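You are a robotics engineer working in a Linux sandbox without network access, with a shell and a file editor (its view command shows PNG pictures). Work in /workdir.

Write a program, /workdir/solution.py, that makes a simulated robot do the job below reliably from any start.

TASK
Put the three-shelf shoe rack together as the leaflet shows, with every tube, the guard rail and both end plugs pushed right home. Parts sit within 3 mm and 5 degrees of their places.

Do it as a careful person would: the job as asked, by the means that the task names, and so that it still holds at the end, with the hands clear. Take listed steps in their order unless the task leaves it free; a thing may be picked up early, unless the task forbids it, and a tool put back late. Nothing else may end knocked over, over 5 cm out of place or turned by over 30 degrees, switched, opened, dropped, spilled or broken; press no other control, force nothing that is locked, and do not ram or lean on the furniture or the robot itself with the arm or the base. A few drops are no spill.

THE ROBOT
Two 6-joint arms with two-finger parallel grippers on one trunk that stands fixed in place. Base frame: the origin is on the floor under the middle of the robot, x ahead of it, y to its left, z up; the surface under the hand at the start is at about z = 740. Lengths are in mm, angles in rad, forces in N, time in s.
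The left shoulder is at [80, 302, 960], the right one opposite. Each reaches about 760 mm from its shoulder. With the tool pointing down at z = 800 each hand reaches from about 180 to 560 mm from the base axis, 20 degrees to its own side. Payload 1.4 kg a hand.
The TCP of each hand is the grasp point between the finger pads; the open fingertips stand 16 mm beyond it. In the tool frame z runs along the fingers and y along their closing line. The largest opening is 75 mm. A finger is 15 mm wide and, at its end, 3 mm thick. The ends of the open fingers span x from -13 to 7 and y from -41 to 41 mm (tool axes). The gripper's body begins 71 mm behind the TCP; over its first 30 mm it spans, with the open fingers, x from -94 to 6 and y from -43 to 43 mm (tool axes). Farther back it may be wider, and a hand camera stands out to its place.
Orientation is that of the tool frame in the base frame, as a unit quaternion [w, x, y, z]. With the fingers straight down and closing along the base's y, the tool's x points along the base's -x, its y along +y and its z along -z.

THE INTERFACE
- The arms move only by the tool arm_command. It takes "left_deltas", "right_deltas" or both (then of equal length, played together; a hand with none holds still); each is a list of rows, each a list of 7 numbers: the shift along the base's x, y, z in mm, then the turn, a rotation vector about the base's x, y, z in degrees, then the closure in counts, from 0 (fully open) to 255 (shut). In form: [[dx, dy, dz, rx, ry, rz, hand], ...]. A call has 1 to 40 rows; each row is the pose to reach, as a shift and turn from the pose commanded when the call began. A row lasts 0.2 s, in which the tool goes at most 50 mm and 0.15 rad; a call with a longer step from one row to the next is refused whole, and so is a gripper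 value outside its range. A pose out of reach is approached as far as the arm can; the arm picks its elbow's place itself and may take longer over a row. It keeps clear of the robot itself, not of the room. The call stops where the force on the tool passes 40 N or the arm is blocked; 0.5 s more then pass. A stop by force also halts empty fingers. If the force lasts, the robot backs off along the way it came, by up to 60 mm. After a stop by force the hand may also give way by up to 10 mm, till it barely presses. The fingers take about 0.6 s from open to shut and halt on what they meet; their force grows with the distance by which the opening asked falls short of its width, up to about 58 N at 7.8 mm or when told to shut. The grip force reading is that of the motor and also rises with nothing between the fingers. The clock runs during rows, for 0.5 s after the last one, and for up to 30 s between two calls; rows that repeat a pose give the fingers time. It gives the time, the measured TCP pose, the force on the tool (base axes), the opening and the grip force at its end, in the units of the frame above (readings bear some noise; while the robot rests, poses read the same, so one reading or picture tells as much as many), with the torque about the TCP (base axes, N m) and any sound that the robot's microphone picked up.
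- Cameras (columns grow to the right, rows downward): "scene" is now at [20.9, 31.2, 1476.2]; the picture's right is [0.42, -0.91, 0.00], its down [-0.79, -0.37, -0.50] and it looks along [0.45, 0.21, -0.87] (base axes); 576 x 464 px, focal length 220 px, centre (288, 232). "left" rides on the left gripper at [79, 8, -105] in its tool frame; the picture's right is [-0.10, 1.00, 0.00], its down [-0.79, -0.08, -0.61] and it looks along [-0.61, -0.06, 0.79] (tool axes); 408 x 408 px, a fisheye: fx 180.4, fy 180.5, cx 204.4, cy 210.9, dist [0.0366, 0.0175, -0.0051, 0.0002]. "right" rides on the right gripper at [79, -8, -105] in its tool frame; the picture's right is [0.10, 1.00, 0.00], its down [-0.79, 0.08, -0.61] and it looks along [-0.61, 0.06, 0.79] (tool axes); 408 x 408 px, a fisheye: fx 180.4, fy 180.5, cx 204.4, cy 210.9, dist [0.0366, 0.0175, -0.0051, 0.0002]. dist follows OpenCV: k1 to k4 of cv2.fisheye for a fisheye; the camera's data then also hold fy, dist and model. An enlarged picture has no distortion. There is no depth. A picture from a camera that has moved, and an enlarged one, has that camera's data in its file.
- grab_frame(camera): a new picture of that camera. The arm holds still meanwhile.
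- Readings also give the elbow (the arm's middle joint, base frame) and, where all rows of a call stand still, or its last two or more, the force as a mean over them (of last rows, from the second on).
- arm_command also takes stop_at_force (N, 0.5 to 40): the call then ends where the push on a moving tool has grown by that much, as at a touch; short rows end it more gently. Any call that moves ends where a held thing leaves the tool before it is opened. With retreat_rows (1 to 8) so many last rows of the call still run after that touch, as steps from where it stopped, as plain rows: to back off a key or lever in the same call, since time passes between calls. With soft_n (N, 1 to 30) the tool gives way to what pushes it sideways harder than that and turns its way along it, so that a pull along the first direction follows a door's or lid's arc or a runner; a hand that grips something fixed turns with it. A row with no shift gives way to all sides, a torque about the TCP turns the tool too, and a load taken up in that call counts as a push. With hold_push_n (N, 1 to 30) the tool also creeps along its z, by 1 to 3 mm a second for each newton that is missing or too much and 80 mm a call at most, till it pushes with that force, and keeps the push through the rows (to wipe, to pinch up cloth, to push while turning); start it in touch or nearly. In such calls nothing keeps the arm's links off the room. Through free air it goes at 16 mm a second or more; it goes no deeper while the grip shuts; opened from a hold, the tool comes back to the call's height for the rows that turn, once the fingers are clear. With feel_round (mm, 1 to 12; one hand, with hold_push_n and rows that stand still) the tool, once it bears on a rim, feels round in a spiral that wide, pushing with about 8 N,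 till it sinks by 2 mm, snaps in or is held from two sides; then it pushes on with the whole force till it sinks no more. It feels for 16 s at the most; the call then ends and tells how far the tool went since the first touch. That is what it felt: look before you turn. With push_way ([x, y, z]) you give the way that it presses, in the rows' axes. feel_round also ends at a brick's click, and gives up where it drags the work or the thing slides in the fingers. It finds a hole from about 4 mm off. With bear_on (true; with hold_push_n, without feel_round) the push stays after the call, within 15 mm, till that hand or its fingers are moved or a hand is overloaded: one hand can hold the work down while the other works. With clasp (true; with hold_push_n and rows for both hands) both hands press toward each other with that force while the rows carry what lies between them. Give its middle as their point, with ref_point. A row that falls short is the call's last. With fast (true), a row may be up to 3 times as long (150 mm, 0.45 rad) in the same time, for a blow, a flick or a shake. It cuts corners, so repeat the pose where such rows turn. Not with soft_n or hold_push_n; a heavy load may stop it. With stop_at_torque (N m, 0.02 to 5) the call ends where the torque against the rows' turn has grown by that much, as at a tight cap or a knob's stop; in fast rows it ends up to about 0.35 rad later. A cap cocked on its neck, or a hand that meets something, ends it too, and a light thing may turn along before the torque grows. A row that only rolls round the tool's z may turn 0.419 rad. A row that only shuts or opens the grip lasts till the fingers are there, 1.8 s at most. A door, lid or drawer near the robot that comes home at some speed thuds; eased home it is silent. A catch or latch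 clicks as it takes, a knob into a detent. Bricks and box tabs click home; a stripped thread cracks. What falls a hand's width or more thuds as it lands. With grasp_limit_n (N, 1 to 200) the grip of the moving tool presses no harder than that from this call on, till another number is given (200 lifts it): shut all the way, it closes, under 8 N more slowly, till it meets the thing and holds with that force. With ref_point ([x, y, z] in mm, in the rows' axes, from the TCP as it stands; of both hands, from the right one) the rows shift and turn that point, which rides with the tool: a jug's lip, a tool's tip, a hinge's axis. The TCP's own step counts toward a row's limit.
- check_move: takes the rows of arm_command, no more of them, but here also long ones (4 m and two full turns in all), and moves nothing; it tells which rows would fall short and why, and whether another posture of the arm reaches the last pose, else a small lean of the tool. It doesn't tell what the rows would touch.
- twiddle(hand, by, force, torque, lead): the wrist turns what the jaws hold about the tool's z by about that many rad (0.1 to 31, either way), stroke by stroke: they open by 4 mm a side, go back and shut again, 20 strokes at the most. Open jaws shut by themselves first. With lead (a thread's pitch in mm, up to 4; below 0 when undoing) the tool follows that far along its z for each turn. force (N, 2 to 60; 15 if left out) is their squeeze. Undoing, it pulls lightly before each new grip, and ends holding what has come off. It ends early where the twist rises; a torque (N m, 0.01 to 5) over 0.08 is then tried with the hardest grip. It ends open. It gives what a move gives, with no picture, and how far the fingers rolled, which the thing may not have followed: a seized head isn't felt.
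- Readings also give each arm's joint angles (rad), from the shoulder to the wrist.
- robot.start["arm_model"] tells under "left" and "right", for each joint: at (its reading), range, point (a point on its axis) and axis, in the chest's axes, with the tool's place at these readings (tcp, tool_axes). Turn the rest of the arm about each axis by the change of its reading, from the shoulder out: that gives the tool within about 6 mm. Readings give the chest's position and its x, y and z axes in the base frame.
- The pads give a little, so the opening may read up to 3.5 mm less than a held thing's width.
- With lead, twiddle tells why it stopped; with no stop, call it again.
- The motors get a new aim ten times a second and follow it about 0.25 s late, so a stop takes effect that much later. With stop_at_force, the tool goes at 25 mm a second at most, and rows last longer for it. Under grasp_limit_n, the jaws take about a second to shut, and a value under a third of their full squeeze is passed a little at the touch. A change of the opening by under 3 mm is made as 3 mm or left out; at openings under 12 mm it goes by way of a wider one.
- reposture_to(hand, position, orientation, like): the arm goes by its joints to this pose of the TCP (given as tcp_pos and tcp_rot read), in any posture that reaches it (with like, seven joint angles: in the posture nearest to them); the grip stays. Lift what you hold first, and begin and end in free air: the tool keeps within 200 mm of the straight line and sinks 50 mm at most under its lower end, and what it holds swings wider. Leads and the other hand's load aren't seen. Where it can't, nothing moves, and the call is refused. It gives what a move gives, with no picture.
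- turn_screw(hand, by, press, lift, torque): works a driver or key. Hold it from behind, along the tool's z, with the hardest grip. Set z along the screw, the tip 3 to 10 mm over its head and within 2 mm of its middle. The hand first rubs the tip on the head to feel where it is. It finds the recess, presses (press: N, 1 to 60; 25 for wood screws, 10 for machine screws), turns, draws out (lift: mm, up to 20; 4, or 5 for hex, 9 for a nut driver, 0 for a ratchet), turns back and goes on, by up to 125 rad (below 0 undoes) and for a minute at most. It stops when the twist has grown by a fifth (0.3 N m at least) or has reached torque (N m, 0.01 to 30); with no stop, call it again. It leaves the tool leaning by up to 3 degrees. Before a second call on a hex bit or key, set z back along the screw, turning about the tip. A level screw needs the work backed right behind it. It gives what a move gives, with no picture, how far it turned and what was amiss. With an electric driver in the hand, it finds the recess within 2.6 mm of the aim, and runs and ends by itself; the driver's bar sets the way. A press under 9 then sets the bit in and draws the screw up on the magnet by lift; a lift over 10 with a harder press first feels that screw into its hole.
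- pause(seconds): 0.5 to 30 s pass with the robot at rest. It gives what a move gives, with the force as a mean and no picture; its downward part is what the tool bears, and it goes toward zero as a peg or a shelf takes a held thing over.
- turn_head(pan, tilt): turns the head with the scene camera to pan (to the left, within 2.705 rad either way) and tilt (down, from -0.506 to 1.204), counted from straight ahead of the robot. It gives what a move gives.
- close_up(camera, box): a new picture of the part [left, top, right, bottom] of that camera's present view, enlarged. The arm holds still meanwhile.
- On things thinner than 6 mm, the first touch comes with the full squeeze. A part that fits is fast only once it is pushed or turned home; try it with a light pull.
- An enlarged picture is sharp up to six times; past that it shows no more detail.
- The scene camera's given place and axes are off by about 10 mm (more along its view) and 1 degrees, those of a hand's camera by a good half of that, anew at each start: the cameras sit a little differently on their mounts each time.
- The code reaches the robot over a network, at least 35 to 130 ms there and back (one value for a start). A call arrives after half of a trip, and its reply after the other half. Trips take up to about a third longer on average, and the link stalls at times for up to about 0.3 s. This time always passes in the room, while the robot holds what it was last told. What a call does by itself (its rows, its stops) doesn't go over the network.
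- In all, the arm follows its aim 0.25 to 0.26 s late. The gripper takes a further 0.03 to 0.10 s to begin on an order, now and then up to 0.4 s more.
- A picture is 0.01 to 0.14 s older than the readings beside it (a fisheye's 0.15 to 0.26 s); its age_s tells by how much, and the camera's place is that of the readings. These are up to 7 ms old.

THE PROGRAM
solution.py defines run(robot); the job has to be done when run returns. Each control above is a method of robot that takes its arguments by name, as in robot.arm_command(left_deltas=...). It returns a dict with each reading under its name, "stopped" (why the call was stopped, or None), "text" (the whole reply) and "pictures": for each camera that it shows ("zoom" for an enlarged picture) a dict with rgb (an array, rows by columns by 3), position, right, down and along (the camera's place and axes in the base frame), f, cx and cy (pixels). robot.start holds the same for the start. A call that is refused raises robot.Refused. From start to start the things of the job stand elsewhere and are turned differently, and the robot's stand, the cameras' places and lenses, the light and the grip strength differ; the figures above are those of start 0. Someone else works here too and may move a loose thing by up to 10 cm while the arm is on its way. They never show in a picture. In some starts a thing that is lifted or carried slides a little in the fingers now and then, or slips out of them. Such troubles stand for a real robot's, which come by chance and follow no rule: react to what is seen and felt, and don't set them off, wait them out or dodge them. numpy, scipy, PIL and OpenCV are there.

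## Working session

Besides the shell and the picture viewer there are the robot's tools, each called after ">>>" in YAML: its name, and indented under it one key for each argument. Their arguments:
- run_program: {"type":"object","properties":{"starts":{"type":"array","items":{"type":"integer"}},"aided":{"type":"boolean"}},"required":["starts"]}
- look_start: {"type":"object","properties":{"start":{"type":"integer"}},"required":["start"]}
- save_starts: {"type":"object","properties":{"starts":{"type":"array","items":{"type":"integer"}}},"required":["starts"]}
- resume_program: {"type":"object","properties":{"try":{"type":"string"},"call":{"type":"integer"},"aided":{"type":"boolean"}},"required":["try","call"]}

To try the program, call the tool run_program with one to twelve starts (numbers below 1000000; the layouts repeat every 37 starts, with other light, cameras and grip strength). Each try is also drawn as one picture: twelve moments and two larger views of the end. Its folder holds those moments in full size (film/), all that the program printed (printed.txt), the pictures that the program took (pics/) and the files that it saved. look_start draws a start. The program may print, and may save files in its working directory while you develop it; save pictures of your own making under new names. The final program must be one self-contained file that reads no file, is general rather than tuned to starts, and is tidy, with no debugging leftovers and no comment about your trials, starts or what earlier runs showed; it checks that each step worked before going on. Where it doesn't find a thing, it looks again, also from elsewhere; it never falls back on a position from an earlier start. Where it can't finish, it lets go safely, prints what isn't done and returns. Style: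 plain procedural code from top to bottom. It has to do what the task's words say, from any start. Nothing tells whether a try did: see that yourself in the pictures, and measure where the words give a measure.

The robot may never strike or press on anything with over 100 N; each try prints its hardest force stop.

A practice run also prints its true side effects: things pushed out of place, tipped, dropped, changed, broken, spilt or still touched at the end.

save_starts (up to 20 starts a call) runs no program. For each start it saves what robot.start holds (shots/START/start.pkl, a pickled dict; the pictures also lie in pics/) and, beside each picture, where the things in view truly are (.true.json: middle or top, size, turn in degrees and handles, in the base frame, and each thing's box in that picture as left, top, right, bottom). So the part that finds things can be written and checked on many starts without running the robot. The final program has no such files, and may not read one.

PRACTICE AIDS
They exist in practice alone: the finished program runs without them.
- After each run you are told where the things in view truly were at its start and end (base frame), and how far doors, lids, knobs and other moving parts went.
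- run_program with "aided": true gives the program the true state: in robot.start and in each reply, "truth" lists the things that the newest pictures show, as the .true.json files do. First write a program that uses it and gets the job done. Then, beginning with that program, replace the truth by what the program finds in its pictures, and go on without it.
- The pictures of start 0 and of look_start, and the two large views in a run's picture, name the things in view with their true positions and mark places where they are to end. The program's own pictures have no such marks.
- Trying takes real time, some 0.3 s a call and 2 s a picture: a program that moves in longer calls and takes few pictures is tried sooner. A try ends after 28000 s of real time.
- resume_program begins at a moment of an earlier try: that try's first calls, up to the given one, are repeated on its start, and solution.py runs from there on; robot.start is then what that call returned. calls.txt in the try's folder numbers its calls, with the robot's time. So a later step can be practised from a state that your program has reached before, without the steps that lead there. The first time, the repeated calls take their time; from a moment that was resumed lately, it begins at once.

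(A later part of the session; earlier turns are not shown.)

```bash
cd /workdir; wc -l src/*.py build.py e2[34].py; cat build.py; cat src/core.py
```

```text
   249 src/core.py
    78 src/dev.py
   320 src/move.py
   284 src/parts.py
   280 src/see.py
   120 src/shelves.py
   877 src/steps.py
     7 build.py
    14 e23.py
     4 e24.py
  2233 total
import sys,os
parts=['core','move','see','shelves','parts','steps']
txt=''.join(open(f'/workdir/src/{p}.py').read() for p in parts if os.path.exists(f'/workdir/src/{p}.py'))
txt=txt.replace('def run(robot)','def job(robot)')+open('/workdir/src/dev.py').read()
txt+=open(sys.argv[1]).read() if len(sys.argv)>1 else '\ndef main(robot): job(robot)\n'
open('/workdir/solution.py','w').write(txt)
compile(txt,'solution.py','exec')
import itertools

import cv2
import numpy as np
from scipy.sparse.csgraph import dijkstra
from scipy.spatial.distance import cdist
from scipy.spatial.transform import Rotation

# Lengths are in mm. Poses are 4x4 matrices in the table frame, which is the
# base frame as the scene camera sees it, levelled on the shelves.
JOINTS = [0, 1, 3, 4, 5, 6]
UP = np.array([0.0, 0.0, 1.0])
FULL_OPEN = 75.0
OTHER = dict(left='right', right='left')

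S = {}


class Failed(Exception):
    """A step cannot be finished."""


class Lost(Exception):
    """A part has slipped out of the fingers."""


# ---------------------------------------------------------------- geometry

def turn(v):
    return cv2.Rodrigues(np.array(v, float))[0]


def turn_vector(R):
    return Rotation.from_matrix(R).as_rotvec()


def rigid(R=np.eye(3), p=(0, 0, 0)):
    T = np.eye(4)
    T[:3, :3], T[:3, 3] = R, p
    return T


def shift(x=0.0, y=0.0, z=0.0):
    return rigid(p=(x, y, z))


def flat(x, y, z, yaw):
    return rigid(turn([0, 0, yaw]), (x, y, z))


def inv(T):
    return rigid(T[:3, :3].T, -T[:3, :3].T @ T[:3, 3])


def put(T, P):
    return np.asarray(P, float) @ T[:3, :3].T + T[:3, 3]


def nudge(x):
    return rigid(turn(x[3:6]), x[:3])


def twist(T):
    return np.r_[T[:3, 3], turn_vector(T[:3, :3])]


def about(point, v):
    R = turn(v)
    return rigid(R, point - R @ point)


def unit(v):
    return np.asarray(v, float) / np.linalg.norm(v)


def yaw_of(T):
    return np.arctan2(T[1, 0], T[0, 0])


def tool(p, yaw, pitch, roll=0.0):
    """Tool pose with the fingers heading `yaw`, dipping by `pitch` (degrees)."""
    a, b = np.radians([yaw, pitch])
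    z = np.array([np.cos(b) * np.cos(a), np.cos(b) * np.sin(a), -np.sin(b)])
    y = np.array([-np.sin(a), np.cos(a), 0.0])
    return rigid(np.c_[np.cross(y, z), y, z] @ turn([0, 0, np.radians(roll)]), p)


def blend(A, B, s):
    R = turn(s * turn_vector(B[:3, :3] @ A[:3, :3].T)) @ A[:3, :3]
    return rigid(R, A[:3, 3] + s * (B[:3, 3] - A[:3, 3]))


def gap_between(A, B):
    return np.r_[B[:3, 3] - A[:3, 3], turn_vector(B[:3, :3] @ A[:3, :3].T)]


# ---------------------------------------------------------------- the arms
# Each arm carries an error model that is learned from its camera's pictures:
# joint offsets, sag, play, a passing joint error, its foot and its camera mount.

OFFSET, SAG, PLAY, PASSING, FOOT, MOUNT = (slice(6 * k, 6 * k + 6) for k in range(6))
STIFFNESS = np.array([80.0, 80.0, 80.0, 10.0, 10.0, 10.0])
PASSING_SIZE = np.radians([0.05, 0.06, 0.08, 0.12, 0.12, 0.12])


def start_arm(hand):
    model = S['robot'].start['arm_model'][hand]
    size = np.r_[np.radians([1, 1, 1.5, 2, 2, 2, 0, 0.04, 0.08, 0.4, 0.4, 0.4, 0.08, 0, 0, 0, 0.06, 0.03]),
                 PASSING_SIZE, 12, 12, 6, np.radians([0.5, 0.5, 1]), 6, 6, 6, np.radians([0.5, 0.5, 0.5])]
    arm = dict(axis=np.array([unit(model['axis'][k]) for k in JOINTS]),
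               point=np.array(model['point'])[JOINTS] + S['robot'].start['chest position'],
               at=np.array(model['at'])[JOINTS], range=np.array(model['range'])[JOINTS],
               tcp=rigid(Rotation.from_matrix(np.array(model['tool_axes']).T).as_matrix(),
                         np.add(model['tcp'], S['robot'].start['chest position'])),
               x=np.zeros(36), cov=np.diag(size ** 2), way=np.zeros(6), closure=0, q=None, held=None)
    arm['x'][PLAY] = np.radians([-0.07, 0, 0, 0, -0.05, -0.02])
    arm['lengths'] = arm_lengths(arm)
    S[hand] = arm
    read_arm(hand, S['robot'].start)
    arm['command'] = chain(hand, arm['q'])[0]
    arm['mount'] = inv(arm['command']) @ camera_pose(S['robot'].start['pictures'][hand])


def arm_lengths(arm):
    foot, shoulder, elbow, wrist, yaw_point, roll_point = arm['point']
    upper, fore = elbow - shoulder, wrist - elbow
    bend = arm['at'][2] - np.arccos(unit(upper) @ unit(fore))
    link = np.linalg.norm(np.cross(yaw_point - wrist, arm['axis'][4]))
    centre = put(inv(arm['tcp']), yaw_point + arm['axis'][4] * ((roll_point - yaw_point) @ arm['axis'][4]))
    sense = np.sign(arm['axis'][4] @ np.cross(arm['axis'][3], arm['tcp'][:3, 2]))
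    return (np.linalg.norm(upper), np.linalg.norm(fore), link, -centre[2], -centre[0],
            np.linalg.norm((shoulder - foot)[:2]), bend, sense)


def chain(hand, q):
    """Nominal tool pose, and every joint's axis and a point on it."""
    arm, T, axes, points = S[hand], np.eye(4), [], []
    for axis, point, angle in zip(arm['axis'], arm['point'], q - arm['at']):
        axes.append(T[:3, :3] @ axis)
        points.append(put(T, point))
        T = T @ about(point, axis * angle)
    return T @ arm['tcp'], np.array(axes), np.array(points)


def jacobian(T, axes, points):
    return np.c_[np.cross(axes, T[:3, 3] - points), axes].T


def own_weight(T, axes, points):
    """Rough torque of gravity on every joint (N m)."""
    centres = np.vstack([points[0], (points[1:4] + points[2:5]) / 2, points[5], put(T, [-40, 0, -90])])
    weights = 9.8e-3 * np.array([0, 1.4, 1.0, 0.45, 0.4, 0.6])
    return np.array([axes[j] @ np.cross(weights[j:] @ (centres[j:] - points[j]), -UP) for j in range(6)])


def true_chain(hand, q):
    arm = S[hand]
    x = arm['x']
    load = own_weight(*chain(hand, q)) - [0, 7, 5.5, 1, 0, 0]
    T, axes, points = chain(hand, q + x[OFFSET] + x[SAG] * load + x[PLAY] * arm['way'] + x[PASSING])
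    foot = shift(*x[FOOT][:3]) @ about(arm['point'][0], x[FOOT][3:])
    return foot @ T, axes @ foot[:3, :3].T, put(foot, points), load


def read_arm(hand, reply):
    arm = S[hand]
    q = np.array(reply[hand + '_joint angles'])[JOINTS]
    T, axes, points = chain(hand, q)
    J = jacobian(T, axes, points)[:3]
    q = q + J.T @ np.linalg.solve(J @ J.T + 400 ** 2 * np.eye(3), reply[hand + '_tcp_pos'] - T[:3, 3])
    if arm['q'] is not None:
        step = q - arm['q']
        step *= np.abs(step) > 0.0008
        arm['way'] = np.clip(arm['way'] + step / 0.0015, -1, 1)
        keep = np.ones(36)
        keep[PASSING] = np.exp(-np.abs(step).max() / 0.25)
        arm['x'] *= keep
        arm['cov'] *= np.outer(keep, keep)
        arm['cov'][PASSING, PASSING] += np.diag((1 - keep[PASSING] ** 2 + 0.01) * PASSING_SIZE ** 2)
    arm.update(q=q, gap=reply[hand + '_finger_gap'], force=np.array(reply[hand + '_contact_force']))


def where(hand):
    """Best guess of the tool's true pose."""
    return true_chain(hand, S[hand]['q'])[0]


def camera_of(hand):
    return where(hand) @ S[hand]['mount'] @ nudge(S[hand]['x'][MOUNT])


def camera_slopes(hand):
    """How the camera's pose, in its own axes, follows the arm's error model."""
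    arm, C = S[hand], camera_of(hand)
    _, axes, points, load = true_chain(hand, arm['q'])
    own = np.kron(np.eye(2), C[:3, :3].T)
    J = own @ jacobian(C, axes, points)
    foot = own @ np.c_[np.eye(6)[:, :3], jacobian(C, np.eye(3), arm['point'][[0, 0, 0]])]
    return np.c_[J, J * load, J * arm['way'], J, foot, np.eye(6)]


def learn_arm(hand, seen, spread):
    """Kalman update of the error model from a camera pose that was measured."""
    arm, H = S[hand], camera_slopes(hand)
    K = arm['cov'] @ H.T @ np.linalg.inv(H @ arm['cov'] @ H.T + spread)
    arm['x'] = arm['x'] + K @ twist(inv(camera_of(hand)) @ seen)
    arm['cov'] = arm['cov'] - K @ H @ arm['cov']
    arm['cov'] = (arm['cov'] + arm['cov'].T) / 2


def bearing(hand, p):
    """Direction of a point from the arm's foot (degrees)."""
    d = np.asarray(p)[:2] - S[hand]['point'][0][:2]
    return np.degrees(np.arctan2(d[1], d[0]))


def posture(hand, T):
    """Joint readings for a nominal tool pose, and how far they are from their limits (rad)."""
    arm = S[hand]
    upper, fore, link, hand_length, aside, shoulder_out, bend, sense = arm['lengths']
    wrist = put(T, [-aside, 0, -hand_length])
    heading = np.radians(bearing(hand, wrist))
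    out, across = np.array([np.cos(heading), np.sin(heading), 0]), np.array([-np.sin(heading), np.cos(heading), 0])
    z = T[:3, 2]
    dip = np.arctan2(-z[2], z @ out) + np.pi / 2
    reach = np.array([np.linalg.norm((wrist - arm['point'][0])[:2]) - shoulder_out, wrist[2] - arm['point'][1][2]])
    reach -= link * np.array([np.sin(dip), np.cos(dip)])
    cosine = (reach @ reach - upper ** 2 - fore ** 2) / (2 * upper * fore)
    elbow = np.arccos(np.clip(cosine, -1, 1))
    shoulder = np.arctan2(*reach) - np.arctan2(fore * np.sin(elbow), upper + fore * np.cos(elbow))
    q = np.array([heading * arm['axis'][0][2], shoulder, elbow + bend, dip - shoulder - elbow - bend,
                  np.arccos(sense * z @ across), np.arctan2(sense * across @ T[:3, 0], across @ T[:3, 1])])
    return q, min((q - arm['range'][:, 0]).min(), (arm['range'][:, 1] - q).min(), 1.3 * (0.97 - cosine))


def joints_for(hand, target, rounds=4):
    """Joint readings that bring the true tool to `target`, and their margin."""
    T = target
    for _ in range(rounds):
        q, margin = posture(hand, T)
        T = chain(hand, q)[0] @ inv(true_chain(hand, q)[0]) @ target
    return q, margin


def reach(hand, target):
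    q, margin = joints_for(hand, target)
    if margin < -0.03:
        raise Failed(f'the {hand} hand cannot reach {np.round(target[:3, 3])}')
    return q
```

```bash
cd /workdir; cat src/move.py
```

```text
# ---------------------------------------------------------------- moving
# The joints are soft, so every row leads the wanted posture by what friction
# and the held weight will take away again.

FRICTION = np.array([2.0, 0.0, 2.5, 2.5, 4.0, 4.0]) / 1000


def call(name, **arguments):
    try:
        reply = getattr(S['robot'], name)(**arguments)
    except S['robot'].Refused as refusal:
        raise Failed(f'{name} was refused: {refusal}')
    record(name, arguments, reply)  # DEV
    if 'left_tcp_pos' in reply:
        for hand in ('left', 'right'):
            read_arm(hand, reply)
    return reply


def play(hand, poses, **options):
    """Send the arm through poses, given as it reads them. Says whether it got through."""
    arm = S[hand]
    for first in range(0, len(poses), 40):
        part = poses[first:first + 40]
        steps = [gap_between(arm['command'], T) for T in part]
        rows = [[*map(float, s[:3]), *map(float, np.degrees(s[3:])), arm['closure']] for s in steps]
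        reply = call('arm_command', **{hand + '_deltas': rows}, **options)
        short = reply['stopped'] or 'out of reach' in reply['text']
        arm['command'] = chain(hand, arm['q'])[0] if short else part[-1]
        if arm['held'] and (arm['gap'] < 4 or 'left the tool' in str(reply['stopped'])):
            arm['held'] = None
            raise Lost(f'a part slipped out of the {hand} hand')
        if short:
            return False
    return True


def give(hand, q, force, point):
    """How far the joints yield to the reaction of a force (N) that acts at a point of the tool."""
    T, axes, points = chain(hand, q)
    return jacobian(T @ shift(*point), axes, points)[:3].T @ force / 1000 / STIFFNESS


def drag(hand, q):
    """Each joint's lag from friction, and its sag under what the hand holds."""
    held = S[hand]['held']
    friction = FRICTION + [0, 0.65e-3 * abs(own_weight(*chain(hand, q))[1]) + 1e-4, 0, 0, 0, 0]
    return friction, give(hand, q, held['weight'] * UP, held['centre']) if held else 0 * q


def follow(hand, path, touch=False, rest=1):
    """Take the joints along a list of postures. With `touch`, the way may end against something."""
    arm, last = S[hand], S[hand]['q']
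    friction, sag = drag(hand, last)
    lead = posture(hand, arm['command'])[0] - last - sag
    way = np.clip(lead / friction, -1, 1)
    strain = lead - way * friction
    rows = []
    for k, q in enumerate(path):
        friction, sag = drag(hand, q)
        way, last = np.clip(way + (q - last) / 0.0006, -1, 1), q
        rows.append(q + friction * way + sag + strain * max(0, 1 - (k + 1) / min(len(path), 4)))
    through = play(hand, [chain(hand, q)[0] for q in rows + rows[-1:] * rest])
    if through and not touch:
        arm['command'] = chain(hand, arm['q'] + rows[-1] - last)[0]
    miss = gap_between(chain(hand, last)[0], chain(hand, arm['q'])[0])  # DEV
    DEV['log'][-1]['miss'] = miss  # DEV
    if np.linalg.norm(miss[:3]) > 4 and not touch: note('  missed by', hand, miss[:3], np.degrees(miss[3:]))  # DEV
    return through


def paced(hand, path, pace):
    """Postures along path(0..1), eased at both ends, with the tool going at most `pace` mm a row."""
    s = np.linspace(0, 1, 25)
    poses = [chain(hand, path(v))[0] for v in s]
    steps = np.array([gap_between(A, B) for A, B in zip(poses, poses[1:])])
    cost = np.maximum(np.linalg.norm(steps[:, :3], axis=1), 320 * np.linalg.norm(steps[:, 3:], axis=1)) / pace
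    done = np.r_[0, np.cumsum(cost + 1e-9)]
    count = int(np.ceil(done[-1]))
    share = np.cumsum(np.convolve(np.ones(count), np.ones(min(count, 3))))
    return [path(v) for v in np.interp(share / share[-1] * done[-1], done, s)]


def line(hand, target, pace=25.0, touch=False, rest=1):
    """Straight move of the true tool to `target`."""
    first, last = chain(hand, S[hand]['q'])[0], chain(hand, reach(hand, target))[0]
    return follow(hand, paced(hand, lambda s: posture(hand, blend(first, last, s))[0], pace), touch, rest)


def swing(hand, postures, pace=35.0):
    """Move by the joints through some postures."""
    corners = [S[hand]['q'], *postures]
    path = sum((paced(hand, lambda s: a + s * (b - a), pace) for a, b in zip(corners, corners[1:])), [])
    if not follow(hand, path) and np.abs(S[hand]['q'] - corners[-1]).max() > 0.06:
        raise Failed(f'the {hand} arm was stopped on its way')


def settle(hand, target, point=(0, 0, 0), within=(0.8, 2.0), tries=4, pace=12.0):
    """Work against friction till `point` of the tool is where `target` has it."""
    for _ in range(tries):
        now = where(hand)
        error = put(target, point) - put(now, point)
        upright = np.linalg.norm(gap_between(now, target)[3:]) < 0.012
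        if np.linalg.norm(error[:2]) < within[0] and abs(error[2]) < within[1] and upright:
            break
        line(hand, shift(*(0.85 * error)) @ now if upright else blend(now, target, 0.9), min(pace, 0.5 + np.linalg.norm(error) / 2))
    return put(target, point) - put(where(hand), point)


def press(hand, force, point=(0, 0, 0), hold=3):
    """One push with so many newtons from where the tool stands, eased off again within the call."""
    q = S[hand]['q']
    first, rest = posture(hand, S[hand]['command'])[0], q + drag(hand, q)[1]
    last = rest + give(hand, q, force, point)
    grow = paced(hand, lambda s: first + s * (last - first), 25.0)
    fall = paced(hand, lambda s: last + s * (rest - last), 30.0)
    return play(hand, [chain(hand, p)[0] for p in grow + grow[-1:] * hold + fall + fall[-1:] * 2])


def fingers(hand, opening, rows=3):
    S[hand]['closure'] = int(round(255 * (1 - opening / FULL_OPEN)))
    play(hand, [S[hand]['command']] * rows)
    return S[hand]['gap']


# ---------------------------------------------------------------- keeping clear
# Things are boxes in S['boxes']; the arm, and what it holds, is a set of balls.

FINGER_BALLS = np.array([[-3, 1, 8, 8], [-7, 2, -10, 10], [-14, 4, -30, 14], [-14, 12, -55, 18], [-50, 12, -58, 18]])
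BODY_BALLS = np.array([[-22, 16, -92, 30], [-22, -16, -92, 30], [-66, 16, -92, 30], [-66, -16, -92, 30],
                       [-44, 0, -140, 38], [-44, 0, -190, 45]])
WRIST = np.array([-44, 0, -166.0])
CAMERA_BALLS = np.array([[84, 8, -112, 18], [58, 8, -126, 10], [35, 8, -135, 10], [12, 8, -143, 10]])
OWN_BODY = dict(plate=(inv(shift(0, 0, 430)), np.array([161, 465, 430])),
                left=(inv(shift(55, 300, 900)), np.array([67, 55, 108])),
                right=(inv(shift(55, -300, 900)), np.array([67, 55, 108])))
NOTHING = np.zeros((1, 3)), np.zeros(1)
FIRST_FINGER_BALL = 7 + len(BODY_BALLS) + len(CAMERA_BALLS)


def box(name, T, half):
    S['boxes'][name] = inv(T), np.array(half, float)


def block(name, low, high):
    box(name, shift(*np.add(low, high) / 2), np.subtract(high, low) / 2)


def balls(hand, q, gap, held):
    T, _, points, _ = true_chain(hand, q)
    finger = FINGER_BALLS + [0, gap / 2, 0, 0]
    own = np.vstack([BODY_BALLS, CAMERA_BALLS * [1, 1 if hand == 'left' else -1, 1, 1], finger, finger * [1, -1, 1, 1]]
                    + ([held['balls']] if held else []))
    motor = points[4] + 22 * unit(points[4] - put(T, WRIST))
    links = np.vstack([np.linspace(points[2], points[3], 6), motor])
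    return np.vstack([links, put(T, own[:, :3])]), np.r_[np.full(len(links), 44.0), own[:, 3]]


def distances(points, boxes=None):
    """Distance of every point (columns) from every box (rows); negative inside."""
    frames, halves = map(np.array, zip(*(boxes or S['boxes']).values()))
    out = np.abs(points @ frames[:, :3, :3].transpose(0, 2, 1) + frames[:, None, :3, 3]) - halves[:, None]
    return np.linalg.norm(np.maximum(out, 0), axis=2) + np.minimum(out.max(2), 0)


def present_balls(hand):
    arm = S[hand]
    if arm.get('balls for') is not arm['q']:
        arm['balls for'], arm['balls'] = arm['q'], balls(hand, arm['q'], arm['gap'], arm['held'])
    return arm['balls']


def clearance(hand, q, gap, held=None, skip=(), other=None):
    """Least distance of the arm from things and from the other arm. Fingers and load may touch those in `skip`."""
    centres, radii = balls(hand, q, gap, held)
    places, sizes = other or present_balls(OTHER[hand])
    apart = np.vstack([distances(centres), (cdist(places, centres) - sizes[:, None]).min(0)]) - radii
    apart[[name in skip for name in (*S['boxes'], 'other arm')], FIRST_FINGER_BALL:] = np.inf
    S['nearest'] = (*S['boxes'], 'other arm')[apart.min(1).argmin()], apart.min(0).argmin()  # DEV
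    as_read = centres + put(chain(hand, q)[0], BODY_BALLS[0, :3]) - centres[7]
    own = (distances(as_read, OWN_BODY) - radii)[:, :FIRST_FINGER_BALL + 2 * len(FINGER_BALLS)]
    if 2 * own.min() < apart.min(): S['nearest'] = 'own', own.min(0).argmin()  # DEV
    return min(apart.min(), 2 * own.min())


def detours(hand, q):
    """Postures above this one, and nearer to the arm's foot or farther from it."""
    T = chain(hand, q)[0]
    inward = unit((S[hand]['point'][0] - T[:3, 3]) * [1, 1, 0])
    found = [posture(hand, shift(*(up * UP + back * inward)) @ T) for up in (0, 40, 90, 160, 240, 320) for back in (0, 70, 150, 240, -90)]
    return [p for p, margin in found[1:] if margin > 0.02]


def strays(hand, start, goal, count):
    """Postures scattered round the straight way between two others."""
    chance, found = np.random.default_rng(count), []
    for _ in range(8 * count):
        q = start + chance.uniform(-0.1, 1.1) * (goal - start) + chance.normal(size=6) * chance.uniform(0.05, 0.35)
        again, margin = posture(hand, chain(hand, q)[0])
        if len(found) < count and margin > 0.02 and np.abs(again - q).max() < 0.05:
            found.append(q)
    return found


def route(hand, goal, room=22.0):
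    """Short way to a posture that keeps `room` clear, or as nearly so as can be found."""
    arm = S[hand]
    ends = [arm['q'], goal]

    def free(q):
        return clearance(hand, q, arm['gap'], arm['held'])

    at_ends = [free(q) for q in ends]

    def shortfall(q):
        return min(room, *[c - 1 + 0.12 * np.linalg.norm((q - end) * 400) for c, end in zip(at_ends, ends)]) - free(q)

    def leg_shortfall(a, b, steps):
        worst = 1.0
        for s in sorted(np.linspace(0, 1, steps)[1:-1], key=lambda s: (2.5 * s + 0.25) % 0.5):
            worst = max(worst, shortfall(a + s * (b - a)))
            if worst > room - 6:
                return np.inf
        return worst - 1

    nodes, checked = list(ends), {}
    for more in (lambda: [], lambda: detours(hand, ends[0]) + detours(hand, goal), lambda: strays(hand, *ends, 120)):
        nodes += [q for q in more() if shortfall(q) < 4]
        lengths = cdist(*[np.array(nodes) * [500, 500, 400, 200, 200, 100]] * 2)
        cost = lengths + 60
        for (a, b), worst in checked.items():
            cost[a, b] = cost[b, a] = cost[a, b] + 60 * worst
        for _ in range(900):
            total, before = dijkstra(cost, indices=1, return_predecessors=True)
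            way = [0]
            while np.isfinite(total[0]) and way[-1] != 1:
                way.append(before[way[-1]])
            legs = [tuple(sorted(leg)) for leg in zip(way, way[1:])]
            unknown = [leg for leg in sorted(legs) if leg not in checked]
            if not unknown:
                break
            a, b = unknown[0]
            checked[a, b] = leg_shortfall(nodes[a], nodes[b], int(lengths[a, b] / 22) + 3)
            cost[a, b] = cost[b, a] = cost[a, b] + 60 * checked[a, b]
        if legs and not unknown and (len(nodes) > 90 or sum(checked[leg] for leg in legs) < 2):
            break
    if not legs or unknown:
        raise Failed(f'the {hand} arm finds no free way')
    if len(legs) > 3 or sum(checked[leg] for leg in legs) > 2: note('  tight route', [round(checked[leg]) for leg in legs], len(nodes), len(checked), round(total[0]), np.array(at_ends))  # DEV
    return [nodes[k] for k in way[1:]]


def travel(hand, target, pace=35.0):
    swing(hand, route(hand, reach(hand, target)), pace)


def ease(hand, poses, gap, held=None, skip=(), least=-9.0, other=None):
    """1 if the poses lie well within reach and clear of things, 0 if one is at a limit or touches."""
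    worst = 1.0
    for T in poses:
        q, margin = joints_for(hand, T, 2)
        worst = min(worst, margin / 0.12)
        if worst > least:
            worst = min(worst, clearance(hand, q, gap, held, skip, other) / 18)
        if worst <= least:
            break
    return worst


def easiest(options, rate, least=-9.0):
    """The option with the best rate(option, least) less its cost, and that worth. Options are (cost, option)."""
    best = None
    for cost, option in sorted(options, key=lambda o: o[0]):
        if 1 - cost <= least:
            break
        worth = rate(option, least + cost) - cost
        if worth > least:
            best, least = option, worth
    return best, least


def load(pose, weight, centre, balls):
    """What the hand holds: the part's pose in the tool frame, its weight and its balls."""
    return dict(pose=pose, weight=weight, centre=put(pose, centre), balls=np.c_[put(pose, balls[:, :3]), balls[:, 3]],
                own=(weight, centre, balls))


def held_at(hand):
    return where(hand) @ S[hand]['held']['pose']


def seen_held(hand, T):
    """Note where the held part was seen."""
    S[hand]['held'] = load(inv(where(hand)) @ T, *S[hand]['held']['own'])


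def tool_for(hand, T):
    """Tool pose that puts the held part at T."""
    return T @ inv(S[hand]['held']['pose'])


def in_sight(hand, G, point, skip=()):
    """1 if the hand's camera has a good view of a point with the tool at G, 0 if it barely shows."""
    C = G @ S[hand]['mount'] @ nudge(S[hand]['x'][MOUNT])
    aside = np.degrees(np.arccos(unit(put(inv(C), point))[2]))
    apart = distances(np.linspace(C[:3, 3], point, 30)[2:-4])[[name not in skip for name in S['boxes']]]
    return min(1, (62 - aside) / 5, (apart.min() - 3) / 8)


def rise(hand, by, pace):
    """Straight up, by as much of `by` as the arm can reach."""
    heights = [z for z in np.linspace(0, by, 11)[1:] if joints_for(hand, shift(z=z) @ where(hand), 2)[1] > 0.02]
    if heights:
        line(hand, shift(z=heights[-1]) @ where(hand), pace)


def back_off(hand, by=45.0, pace=15.0):
    line(hand, where(hand) @ shift(z=-by), pace)
```

```bash
cd /workdir; sed -n 1,440p src/steps.py
```

```text
# ---------------------------------------------------------------- what stands where

PITCH, SOCKET_DEPTH = 167.0, 18.0
TABLE_Z = 740.0


def map_things():
    """Rebuild the boxes that the arms keep clear of."""
    S['boxes'] = {}
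    block('table', (100, -900, 600), (1400, 1400, TABLE_Z))
    block('pole', (-60, -45, 0), (30, 45, 1600))
    x0, x1, y0, y1 = S['work']
    block('beyond', (x1, -900, 0), (1400, 1400, 1500))
    block('right of the work', (x0, -900, 0), (1400, y0, 900))
    x0, x1, y0, y1 = S['board']
    block('board', (x0, y0, 0), (x1, y1, BOARD_Z + 27))
    for kind in ('loose', 'rack'):
        for k, T in enumerate(S[kind]):
            box((kind, k), T @ shift(z=-19), (HALF_LENGTH + 8, HALF_WIDTH + 8, 19))
    for k, T in enumerate(S['tubes']):
        box(('tube', k), T @ shift(z=-TUBE_LENGTH / 2), (5, 5, TUBE_LENGTH / 2))
    for k, T in enumerate(S['panels']):
        box(('panel', k), T @ shift(z=-PANEL_HEIGHT / 2), (HALF_WIDTH + 8, 8, PANEL_HEIGHT / 2))
    if S['rail'] is not None:
        box('rail', S['rail'] @ shift(z=-35), (HALF_LENGTH + 15, 5, 40))
    for level, k in S['posts']:
        box(('post', level, k), post_top(level, k) @ shift(z=-TUBE_LENGTH / 2), (5, 5, TUBE_LENGTH / 2))
    for level, end in S['walls']:
        box(('wall', level, end), S['rack'][level] @ shift(end * HALF_LENGTH, 0, PANEL_HEIGHT / 2), (8, HALF_WIDTH + 8, PANEL_HEIGHT / 2))


def named(kind):
    return [name for name in S['boxes'] if name[0] == kind]


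def socket(level, k):
    return put(S['rack'][level], SOCKETS[k])


def ends_from_right(level):
    return sorted((-1, 1), key=lambda end: end * S['rack'][level][1, 0])


def end_sockets(level, end):
    """The near and the far socket at one end of a shelf."""
    return sorted((k for k in range(4) if SOCKETS[k, 0] * end > 0), key=lambda k: socket(level, k)[0])


def post_top(level, k):
    return shift(*socket(level, k) + (TUBE_LENGTH - SOCKET_DEPTH) * UP)


def radial(hand, heading, radius, z, pitch, yaw=0.0, roll=0.0):
    """Tool pose given round the arm's foot."""
    a = np.radians(heading)
    p = np.r_[S[hand]['point'][0][:2] + radius * np.array([np.cos(a), np.sin(a)]), z]
    return tool(p, heading + yaw, pitch, roll)


def park(hand):
    target = radial(hand, 80 if hand == 'left' else -25, 270, 1060, 55)
    if np.abs(reach(hand, target) - S[hand]['q']).max() > 0.05:
        travel(hand, target)


def board_pictures():
    park('left')
    x0, x1, y0, y1 = S['board']
    return [close_view('scene', [[x, y + dy, z] for x in (x0, x1) for dy in (-75, 75) for z in (760, 916)], 0)
            for y in np.linspace(y0 + 60, y1 - 60, 4)]


def look_at_board():
    """Find the tubes and the panels that are still to be used."""
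    pictures = board_pictures()
    S['tubes'] = find_tubes(pictures, 8 - len(S['posts']))
    S['panels'] = find_panels(pictures, 4 - len(S['walls']))
    return pictures


def survey_table():
    right, middle, left = survey_shelves()
    S.update(rack=[middle], loose=[left, right], posts=[], walls=[], rail=None)
    corners = [put(T, SOCKETS) for T in (right, middle, left)]
    S['work'] = corners[0][:, 0].min() - 60, np.vstack(corners)[:, 0].max() + 90, corners[0][:, 1].min() - 45, corners[2][:, 1].max()
    S['board'] = corners[1][:, 0].min() - 250, corners[1][:, 0].min() - 25, corners[0][:, 1].max() + 80, corners[2][:, 1].min() - 20
    pictures = look_at_board()
    points = np.vstack([T[:3, 3] for T in S['tubes']] + [put(T, [side * HALF_WIDTH, 0, 0]) for T in S['panels'] for side in (-1, 1)])
    low, high = points.min(0), points.max(0)
    S['rail'] = find_bar(pictures, (low[0] - 110, low[0]), (low[1] + high[1]) / 2 - 18)
    S['board'] = S['rail'][0, 3] - 15, high[0] + 10, low[1] - 25, high[1] + 15
    map_things()


def learn_arms():
    """Show each hand's camera the shelves from several postures."""
    middle, left, right = [T @ PRINT_FACE for T in S['rack'] + S['loose']]
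    ahead = 0.4 * (middle[0, 3] - 595)
    views = dict(
        left=[(50, 380, 1030, 70, 0, 0, [left, middle]), (35, 520, 1020, 45, 25, -25, [left, middle]),
              (20, 400, 1050, 70, -40, 25, [middle, left]), (0, 520, 1010, 35, 0, 0, [middle, left]),
              (-10, 330, 1030, 60, 35, 30, [middle, left]), (-25, 520, 1000, 50, -30, -30, [right, middle]),
              (-45, 380, 1020, 72, 25, 0, [right, middle]), (-10, 400, 1060, 45, 0, -45, [middle, right])],
        right=[(25, 380, 1030, 70, 0, 0, [right, middle]), (35, 520, 1030, 45, 25, -25, [middle, right]),
               (45, 400, 1040, 70, -40, 25, [right, middle]), (15, 450, 1010, 45, 40, 30, [right, middle]),
               (30, 300, 1000, 50, 0, -35, [right, middle])])
    for hand in ('right', 'left'):
        for k, (heading, radius, z, pitch, yaw, roll, faces) in enumerate(views[hand]):
            travel(hand, radial(hand, heading, radius + ahead, z, pitch, yaw, roll))
            locate_hand(hand, faces, rough=k < 4)
        park(hand)
    for hand in ('left', 'right'):  # DEV
        x, sd = S[hand]['x'], np.sqrt(np.diag(S[hand]['cov']))  # DEV
        note(hand, 'off', np.degrees(x[OFFSET]), 'mount', x[MOUNT][:3], np.degrees(x[MOUNT][3:]), 'foot', x[FOOT][:3], np.degrees(x[FOOT][3:]))  # DEV


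def get_ready(robot):
    S.update(robot=robot, lenses=robot.start['pictures'], boxes={})
    block('not yet seen', (120, -900, 0), (1400, 1400, 920))
    for hand in ('left', 'right'):
        start_arm(hand)
    for hand in ('right', 'left'):
        park(hand)
    call('turn_head', pan=0.42, tilt=0.9)
    S['scene'] = camera_pose(whole_view('scene'))
    survey_table()
    learn_arms()


# ---------------------------------------------------------------- gripping

def grip(hand, G, opening, height, width, check=None):
    """Come down on the grip pose G from `height` above it and shut the fingers. Says whether they hold that width."""
    fingers(hand, opening, 2)
    travel(hand, shift(z=height) @ G)
    if check is not None and not check():
        return False
    settle(hand, shift(z=height) @ G, within=(1.2, 3))
    line(hand, G, 10, touch=True)
    if np.linalg.norm(where(hand)[:3, 3] - G[:3, 3]) < 6:
        settle(hand, G, within=(1.0, 1.2), tries=2)
        if width[0] < fingers(hand, 0) < width[1]:
            return True
    note('grip failed', S[hand]['gap'], where(hand)[:3, 3] - G[:3, 3])  # DEV
    fingers(hand, opening)
    line(hand, shift(z=height) @ G, 15)
    return False


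def let_go(hand, opening):
    S[hand]['held'] = None
    fingers(hand, opening)


def meeting_place(giver, giving, taking, part, opening, approach):
    """Pose of a part at which one hand can offer it and the other take it, coming from the pose `approach`."""
    taker = OTHER[giver]

    def rate(T, least):
        worth = ease(giver, [T @ giving, T @ giving @ shift(z=-40)], opening, load(inv(giving), *part), ['other arm'], least, NOTHING)
        if worth > least:
            other = balls(giver, joints_for(giver, T @ giving, 2)[0], opening, None)
            worth = min(worth, ease(taker, [T @ taking, T @ approach], opening, least=least, other=other))
        return worth

    left = taking if taker == 'left' else giving
    heading = np.arctan2(left[1, 2], left[0, 2])
    options = [(abs(yaw + 10) / 300 + abs(y + 20) / 1500 + abs(z - 1000) / 1500 + abs(x - 320) / 1500,
                flat(x, y, z, np.radians(yaw) - heading) @ shift(*-left[:3, 3]))
               for x in range(240, 441, 40) for y in range(-140, 221, 40) for z in range(940, 1141, 40) for yaw in range(-55, 21, 15)]
    T, worth = easiest(options, rate, -0.2)
    if T is None:
        raise Failed('the hands find no place to meet')
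    note('meeting', (T @ taking)[:3, 3], np.degrees(yaw_of(T) + heading), worth)  # DEV
    return T


def hand_over(giver, meeting, taking, opening, approach, width, see):
    """Pass what one hand holds to the other, which comes from `approach` and grips at `taking` (poses in the part's frame)."""
    taker = OTHER[giver]
    travel(giver, tool_for(giver, meeting), 22)
    fingers(taker, opening, 2)
    for _ in range(3):
        see(giver)
        T = held_at(giver)
        travel(taker, T @ approach)
        settle(taker, T @ approach, within=(1.2, 2))
        line(taker, T @ taking, 8, touch=True)
        e = settle(taker, T @ taking, within=(1.0, 1.2), tries=2)
        note('taking', e)  # DEV
        if width[0] < fingers(taker, 0) < width[1]:
            S[taker]['held'] = load(inv(where(taker)) @ T, *S[giver]['held']['own'])
            let_go(giver, opening)
            back_off(giver, 40, 12)
            park(giver)
            return True
        fingers(taker, opening)
        line(taker, T @ approach, 12)
        park(taker)
    raise Failed(f'the {taker} hand does not get hold of the part')


# ---------------------------------------------------------------- the base shelf

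SHELF_LOAD = 1.6, np.array([0, 0, -15.0]), np.insert(grid(-201, 201, -103, 103, 33.5, -19).reshape(-1, 3), 3, 19, axis=1)
BAR_WIDTH = (10.0, 16.0)


def bar_grip(end, side, along, pitch):
    """Tool pose on an end bar, in the shelf's frame."""
    return tool([end * HALF_LENGTH, side * along, -7], 90 * side, pitch)


def find_shelf_near(old):
    """Pose of a level shelf that was last seen at `old`."""
    new = see_shelf_on(old, old[2, 3])
    if new is None:
        park('left')
        for guess in search_print(whole_view('scene'), old[2, 3], old)[:1]:
            new = see_shelf_on(guess, old[2, 3], rough=True)
    if new is None:
        raise Failed('a shelf is not to be seen')
    return levelled(new)


def see_rack():
    """Bring the rack's pose up to date from its uppermost shelf. Says how far it has moved."""
    old = S['rack'][-1]
    new = find_shelf_near(old)
    S['rack'] = [new @ inv(old) @ T for T in S['rack']]
    map_things()
    return np.linalg.norm(put(new, SOCKETS) - put(old, SOCKETS), axis=1).max()


def base_place():
    """Where the base shelf has to lie for the left hand to reach its far sockets, or None if it does."""
    T, foot = S['rack'][0], S['left']['point'][0] + S['left']['x'][FOOT][:3]
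    far = np.linalg.norm((put(T, SOCKETS) - foot)[:, :2], axis=1).max()
    beside = max([put(L, SOCKETS)[:, 1].max() for L in S['loose'] if L[1, 3] < T[1, 3]], default=-1e3)
    y = max(foot[1], beside + HALF_LENGTH + 30)
    x = max(S['board'][1] + HALF_WIDTH + 28, min(T[0, 3], foot[0] + 500))
    place = flat(x, y, RIM_Z, np.copysign(np.pi / 2, yaw_of(T)))
    return place if far > max(655, np.linalg.norm((put(place, SOCKETS) - foot)[:, :2], axis=1).max() + 6) else None


def bring_base_near():
    for _ in range(3):
        see_rack()
        T, place = S['rack'][0], base_place()
        if place is None:
            return
        aside = shift(y=place[1, 3] - T[1, 3]) @ flat(*T[:3, 3], yaw_of(place))
        grips = [(abs(along) / 500, bar_grip(end, side, along, pitch)) for end in (-1, 1) for side in (-1, 1)
                 for along in range(-60, 40, 12) for pitch in range(35, 66, 5) if side * T[0, 1] > 0]
        G, worth = easiest(grips, lambda G, least: ease('left', [T @ G, aside @ G, place @ G, shift(z=40) @ T @ G], 28,
                                                        skip=[('rack', 0), 'table'], least=least))
        note('base', twist(T), twist(place), 'grip', twist(G), worth)  # DEV
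        if worth < 0:
            raise Failed('no grip on the base shelf is within reach')
        if grip('left', T @ G, 28, 40, BAR_WIDTH, lambda: see_rack() < 3):
            S['left']['held'] = load(inv(where('left')) @ T, *SHELF_LOAD)
            for pose in (T, aside, place):
                line('left', tool_for('left', shift(z=6) @ pose), 12)
                state('carry')  # DEV
            S['left']['held']['weight'] = 0
            line('left', tool_for('left', place), 6, touch=True)
            let_go('left', 28)
            S['rack'] = [place]
            map_things()
            line('left', shift(z=45) @ where('left'), 15)


# ---------------------------------------------------------------- the tubes

TUBE_LOAD = 0.2, np.array([0, 0, -80.0]), np.insert(np.linspace([0, 0, -5], [0, 0, -160], 12), 3, 6, axis=1)
TUBE_TIP = np.array([0, 0, -TUBE_LENGTH])
TUBE_WIDTH = (7.0, 10.5)


def beside_socket(level, k):
    """Shift from a seated part to a place outside the socket, where the cameras see both its tip and the rim."""
    return shift(*np.sign(SOCKETS[k, 0]) * 20 * S['rack'][level][:3, 0] + (SOCKET_DEPTH + 12) * UP)


def plan_tube(level, k):
    """Which tube to take and how, and the tool pose that seats it in socket k."""
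    mouth, top = socket(level, k), post_top(level, k)[:3, 3]
    out, view = bearing('left', mouth), np.degrees(np.arctan2(*(mouth - S['scene'][:3, 3])[1::-1]))
    order = [(T[0, 3] if level else -T[1, 3]) for T in S['tubes']]
    plans = {}

    def rate_place(G, least):
        hover = beside_socket(level, k) @ G
        sight = 0.6 + 0.4 * max(-1.2, in_sight('left', hover, mouth, [('rack', level), 'board']))
        return min(ease('left', [hover, G, G @ shift(z=-45)], 24, least=least), 1) * sight if sight > least else -9

    def rate_pick(option, least):
        n, G, depth = option
        return ease('left', [G, shift(z=depth + 24) @ G, shift(z=TUBE_LENGTH + 20) @ G], 24, skip=[('tube', n)], least=least)

    def rate(option, least):
        depth, pitch = option
        places = [(abs(yaw) / 300 + max(0, 30 - abs(out + yaw - view)) / 60, tool(top - depth * UP, out + yaw, pitch))
                  for yaw in (0, -12, 12, -24, 24, -40, 40, 55)]
        place, placing = easiest(places, rate_place, least)
        if place is None:
            return -9
        picks = [(abs(yaw) / 400 + (order[n] - min(order)) / 250, (n, tool(T[:3, 3] - depth * UP, bearing('left', T[:3, 3]) + yaw, pitch), depth))
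                 for n, T in enumerate(S['tubes']) for yaw in (0, -15, 15, -30, 30, -45, 45, -60, 60)]
        pick, picking = easiest(picks, rate_pick, least)
        plans[option] = pick, place
        return min(placing, picking) if pick else -9

    best, worth = easiest([(abs(pitch - 50) / 300 + (depth - 32) / 300, (depth, pitch)) for depth in (32, 45, 53, 60, 70)
                           for pitch in range(5, 70, 5)], rate, -0.3)
    note('plan tube', level, k, best, worth)  # DEV
    if best is None:
        raise Failed('no tube can be brought to a socket')
    return (*plans[best][0], plans[best][1])


def rod_is_there(T, radius, skip):
    """Check a standing tube or sleeve (its top at T) with the hand's camera, and let the arm learn from it."""
    picture = close_view('left', put(T, [[0, 0, 6], [0, 0, -55]]), 14)
    belief = dict(T=T, cov=spread(2.2, [1.5, 1.5, 0.01]))
    there = see_sides(belief, picture, [0, 0, -6], [0, 0, -60], radius, skip)
    if there and see_end(belief, picture, np.zeros(3), UP, radius, skip):
        learn_point('left', picture, T[:3, 3], belief['T'][:3, 3])
    told('there', belief, T)  # DEV
    return there


def see_tube_over(level, k):
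    """Measure the held tube against a socket, with the hand's camera and the scene camera."""
    T, mouth, skip = held_at('left'), socket(level, k), [('rack', level)]
    near = close_view('left', [mouth - 3 * UP, put(T, [0, 0, -115])], 12)
    far = close_view('scene', [mouth, put(T, [0, 0, -60])], 18)
    sight_mouth('left', near, mouth, SOCKET_MOUTH)
    belief = held_belief('left', [3, 2, 3], [0.5, 2, 0.5])
    T = belief['T']  # DEV
    seen = see_sides(belief, near, [0, 0, -155], [0, 0, -112], TUBE_RADIUS, skip)
    see_end(belief, near, TUBE_TIP, -UP, TUBE_RADIUS, skip, plain=True)
    add_arm_doubt(belief, 'left')
    seen |= see_sides(belief, far, [0, 0, -155], [0, 0, -60], TUBE_RADIUS, skip)
    see_end(belief, far, TUBE_TIP, -UP, TUBE_RADIUS, skip, plain=True)
    told('tube', belief, T, TUBE_TIP)  # DEV
    seen_held('left', belief['T'])
    return seen


def upright_at(T, point, own=(0, 0, 0)):
    """The pose T, stood upright by the least turn and moved so that its own point lies at `point`."""
    T = rigid(turn(np.cross(T[:3, 2], UP)) @ T[:3, :3])
    return shift(*point - put(T, own)) @ T


def insert_tube(level, k):
    """Lower the held tube into socket k. Says whether it stands on the socket's floor."""
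    for offset in ((0, 0), (0, 0), (3.5, 0), (-3.5, 0), (0, 3.5), (0, -3.5)):
        if see_rack() > 8:
            return False
        see_tube_over(level, k)
        mouth, tip = socket(level, k) + [*offset, 0], put(S['left']['held']['pose'], TUBE_TIP)
        at_mouth = tool_for('left', upright_at(held_at('left'), mouth, TUBE_TIP))
        line('left', shift(z=9) @ at_mouth, 6)
        e = settle('left', shift(z=6) @ at_mouth, tip)
        line('left', shift(z=-14) @ at_mouth, 3.5, touch=True)
        depth = mouth[2] - put(where('left'), tip)[2]
        note('insert', e, put(where('left'), tip) - mouth)  # DEV
        if depth > 6:
            line('left', shift(z=-SOCKET_DEPTH - 7) @ at_mouth, 5, touch=True)
            depth = mouth[2] - put(where('left'), tip)[2]
            note('  deeper', put(where('left'), tip) - mouth)  # DEV
            if abs(depth - SOCKET_DEPTH) < 5:
                return True
        line('left', shift(z=12) @ at_mouth, 8)
        line('left', beside_socket(level, k) @ shift(z=-SOCKET_DEPTH) @ at_mouth, 8)
    return False


def place_tube(level, k):
    n, G, depth, place = plan_tube(level, k)
    T = S['tubes'][n]
    if not grip('left', G, 24, depth + 24, TUBE_WIDTH, lambda: rod_is_there(T, TUBE_RADIUS, [('tube', n)])):
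        look_at_board()
        map_things()
        return False
    S['left']['held'] = load(inv(where('left')) @ T, *TUBE_LOAD)
    del S['tubes'][n]
    map_things()
    line('left', shift(z=35) @ where('left'), 12)
    line('left', shift(z=TUBE_LENGTH + 20) @ G, 30)
    travel('left', beside_socket(level, k) @ place)
    if not insert_tube(level, k):
        raise Failed('a tube does not go into its socket')
    line('left', shift(z=0.5) @ where('left'), 5, touch=True)
    let_go('left', 24)
    S['posts'].append((level, k))
    map_things()
    back_off('left')
    return True


def place_tubes(level):
    for k in [k for end in ends_from_right(level) for k in end_sockets(level, end)[::-1]]:
        for _ in range(3):
            if place_tube(level, k):
                break


# ---------------------------------------------------------------- the panels

PANEL_LOAD = 0.6, np.array([0, 0, -60.0]), np.insert(grid(-112, 112, -112, -10, 17).reshape(-1, 3)[:, [0, 2, 1]], 3, 10, axis=1)
NEAR_SLEEVE, FAR_SLEEVE = np.array([-HALF_WIDTH, 0, 0]), np.array([HALF_WIDTH, 0, 0])
SLEEVE_DOWN = np.array([0, 0, -PANEL_HEIGHT])
SLEEVE_WIDTH = (12.0, 17.0)
PANEL_HOVER = 22.0


def see_posts(level, ks):
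    """Where the tops of some standing tubes are; None for one that is not seen."""
    tops = []
    for k in ks:
        T = post_top(level, k)
        picture = close_view('scene', put(T, [[0, 0, 0], [0, 0, -40]]), 20)
        belief = dict(T=T, cov=spread([2, 2, 0.05], 0.01))
        tops.append(belief['T'][:3, 3] if see_mouth(belief, picture, np.zeros(3), TUBE_MOUTH, [('post', level, k)]) else None)
        told('post', belief, T)  # DEV
    return tops


def panel_between(near, far):
    """Pose of an upright panel whose sleeves' lower ends are at these points."""
    return flat(*(near + far) / 2 - SLEEVE_DOWN, np.arctan2(*(far - near)[1::-1]))


def see_standing_panel(n):
    """Exact pose of a panel on the board, which may lean, or None."""
```

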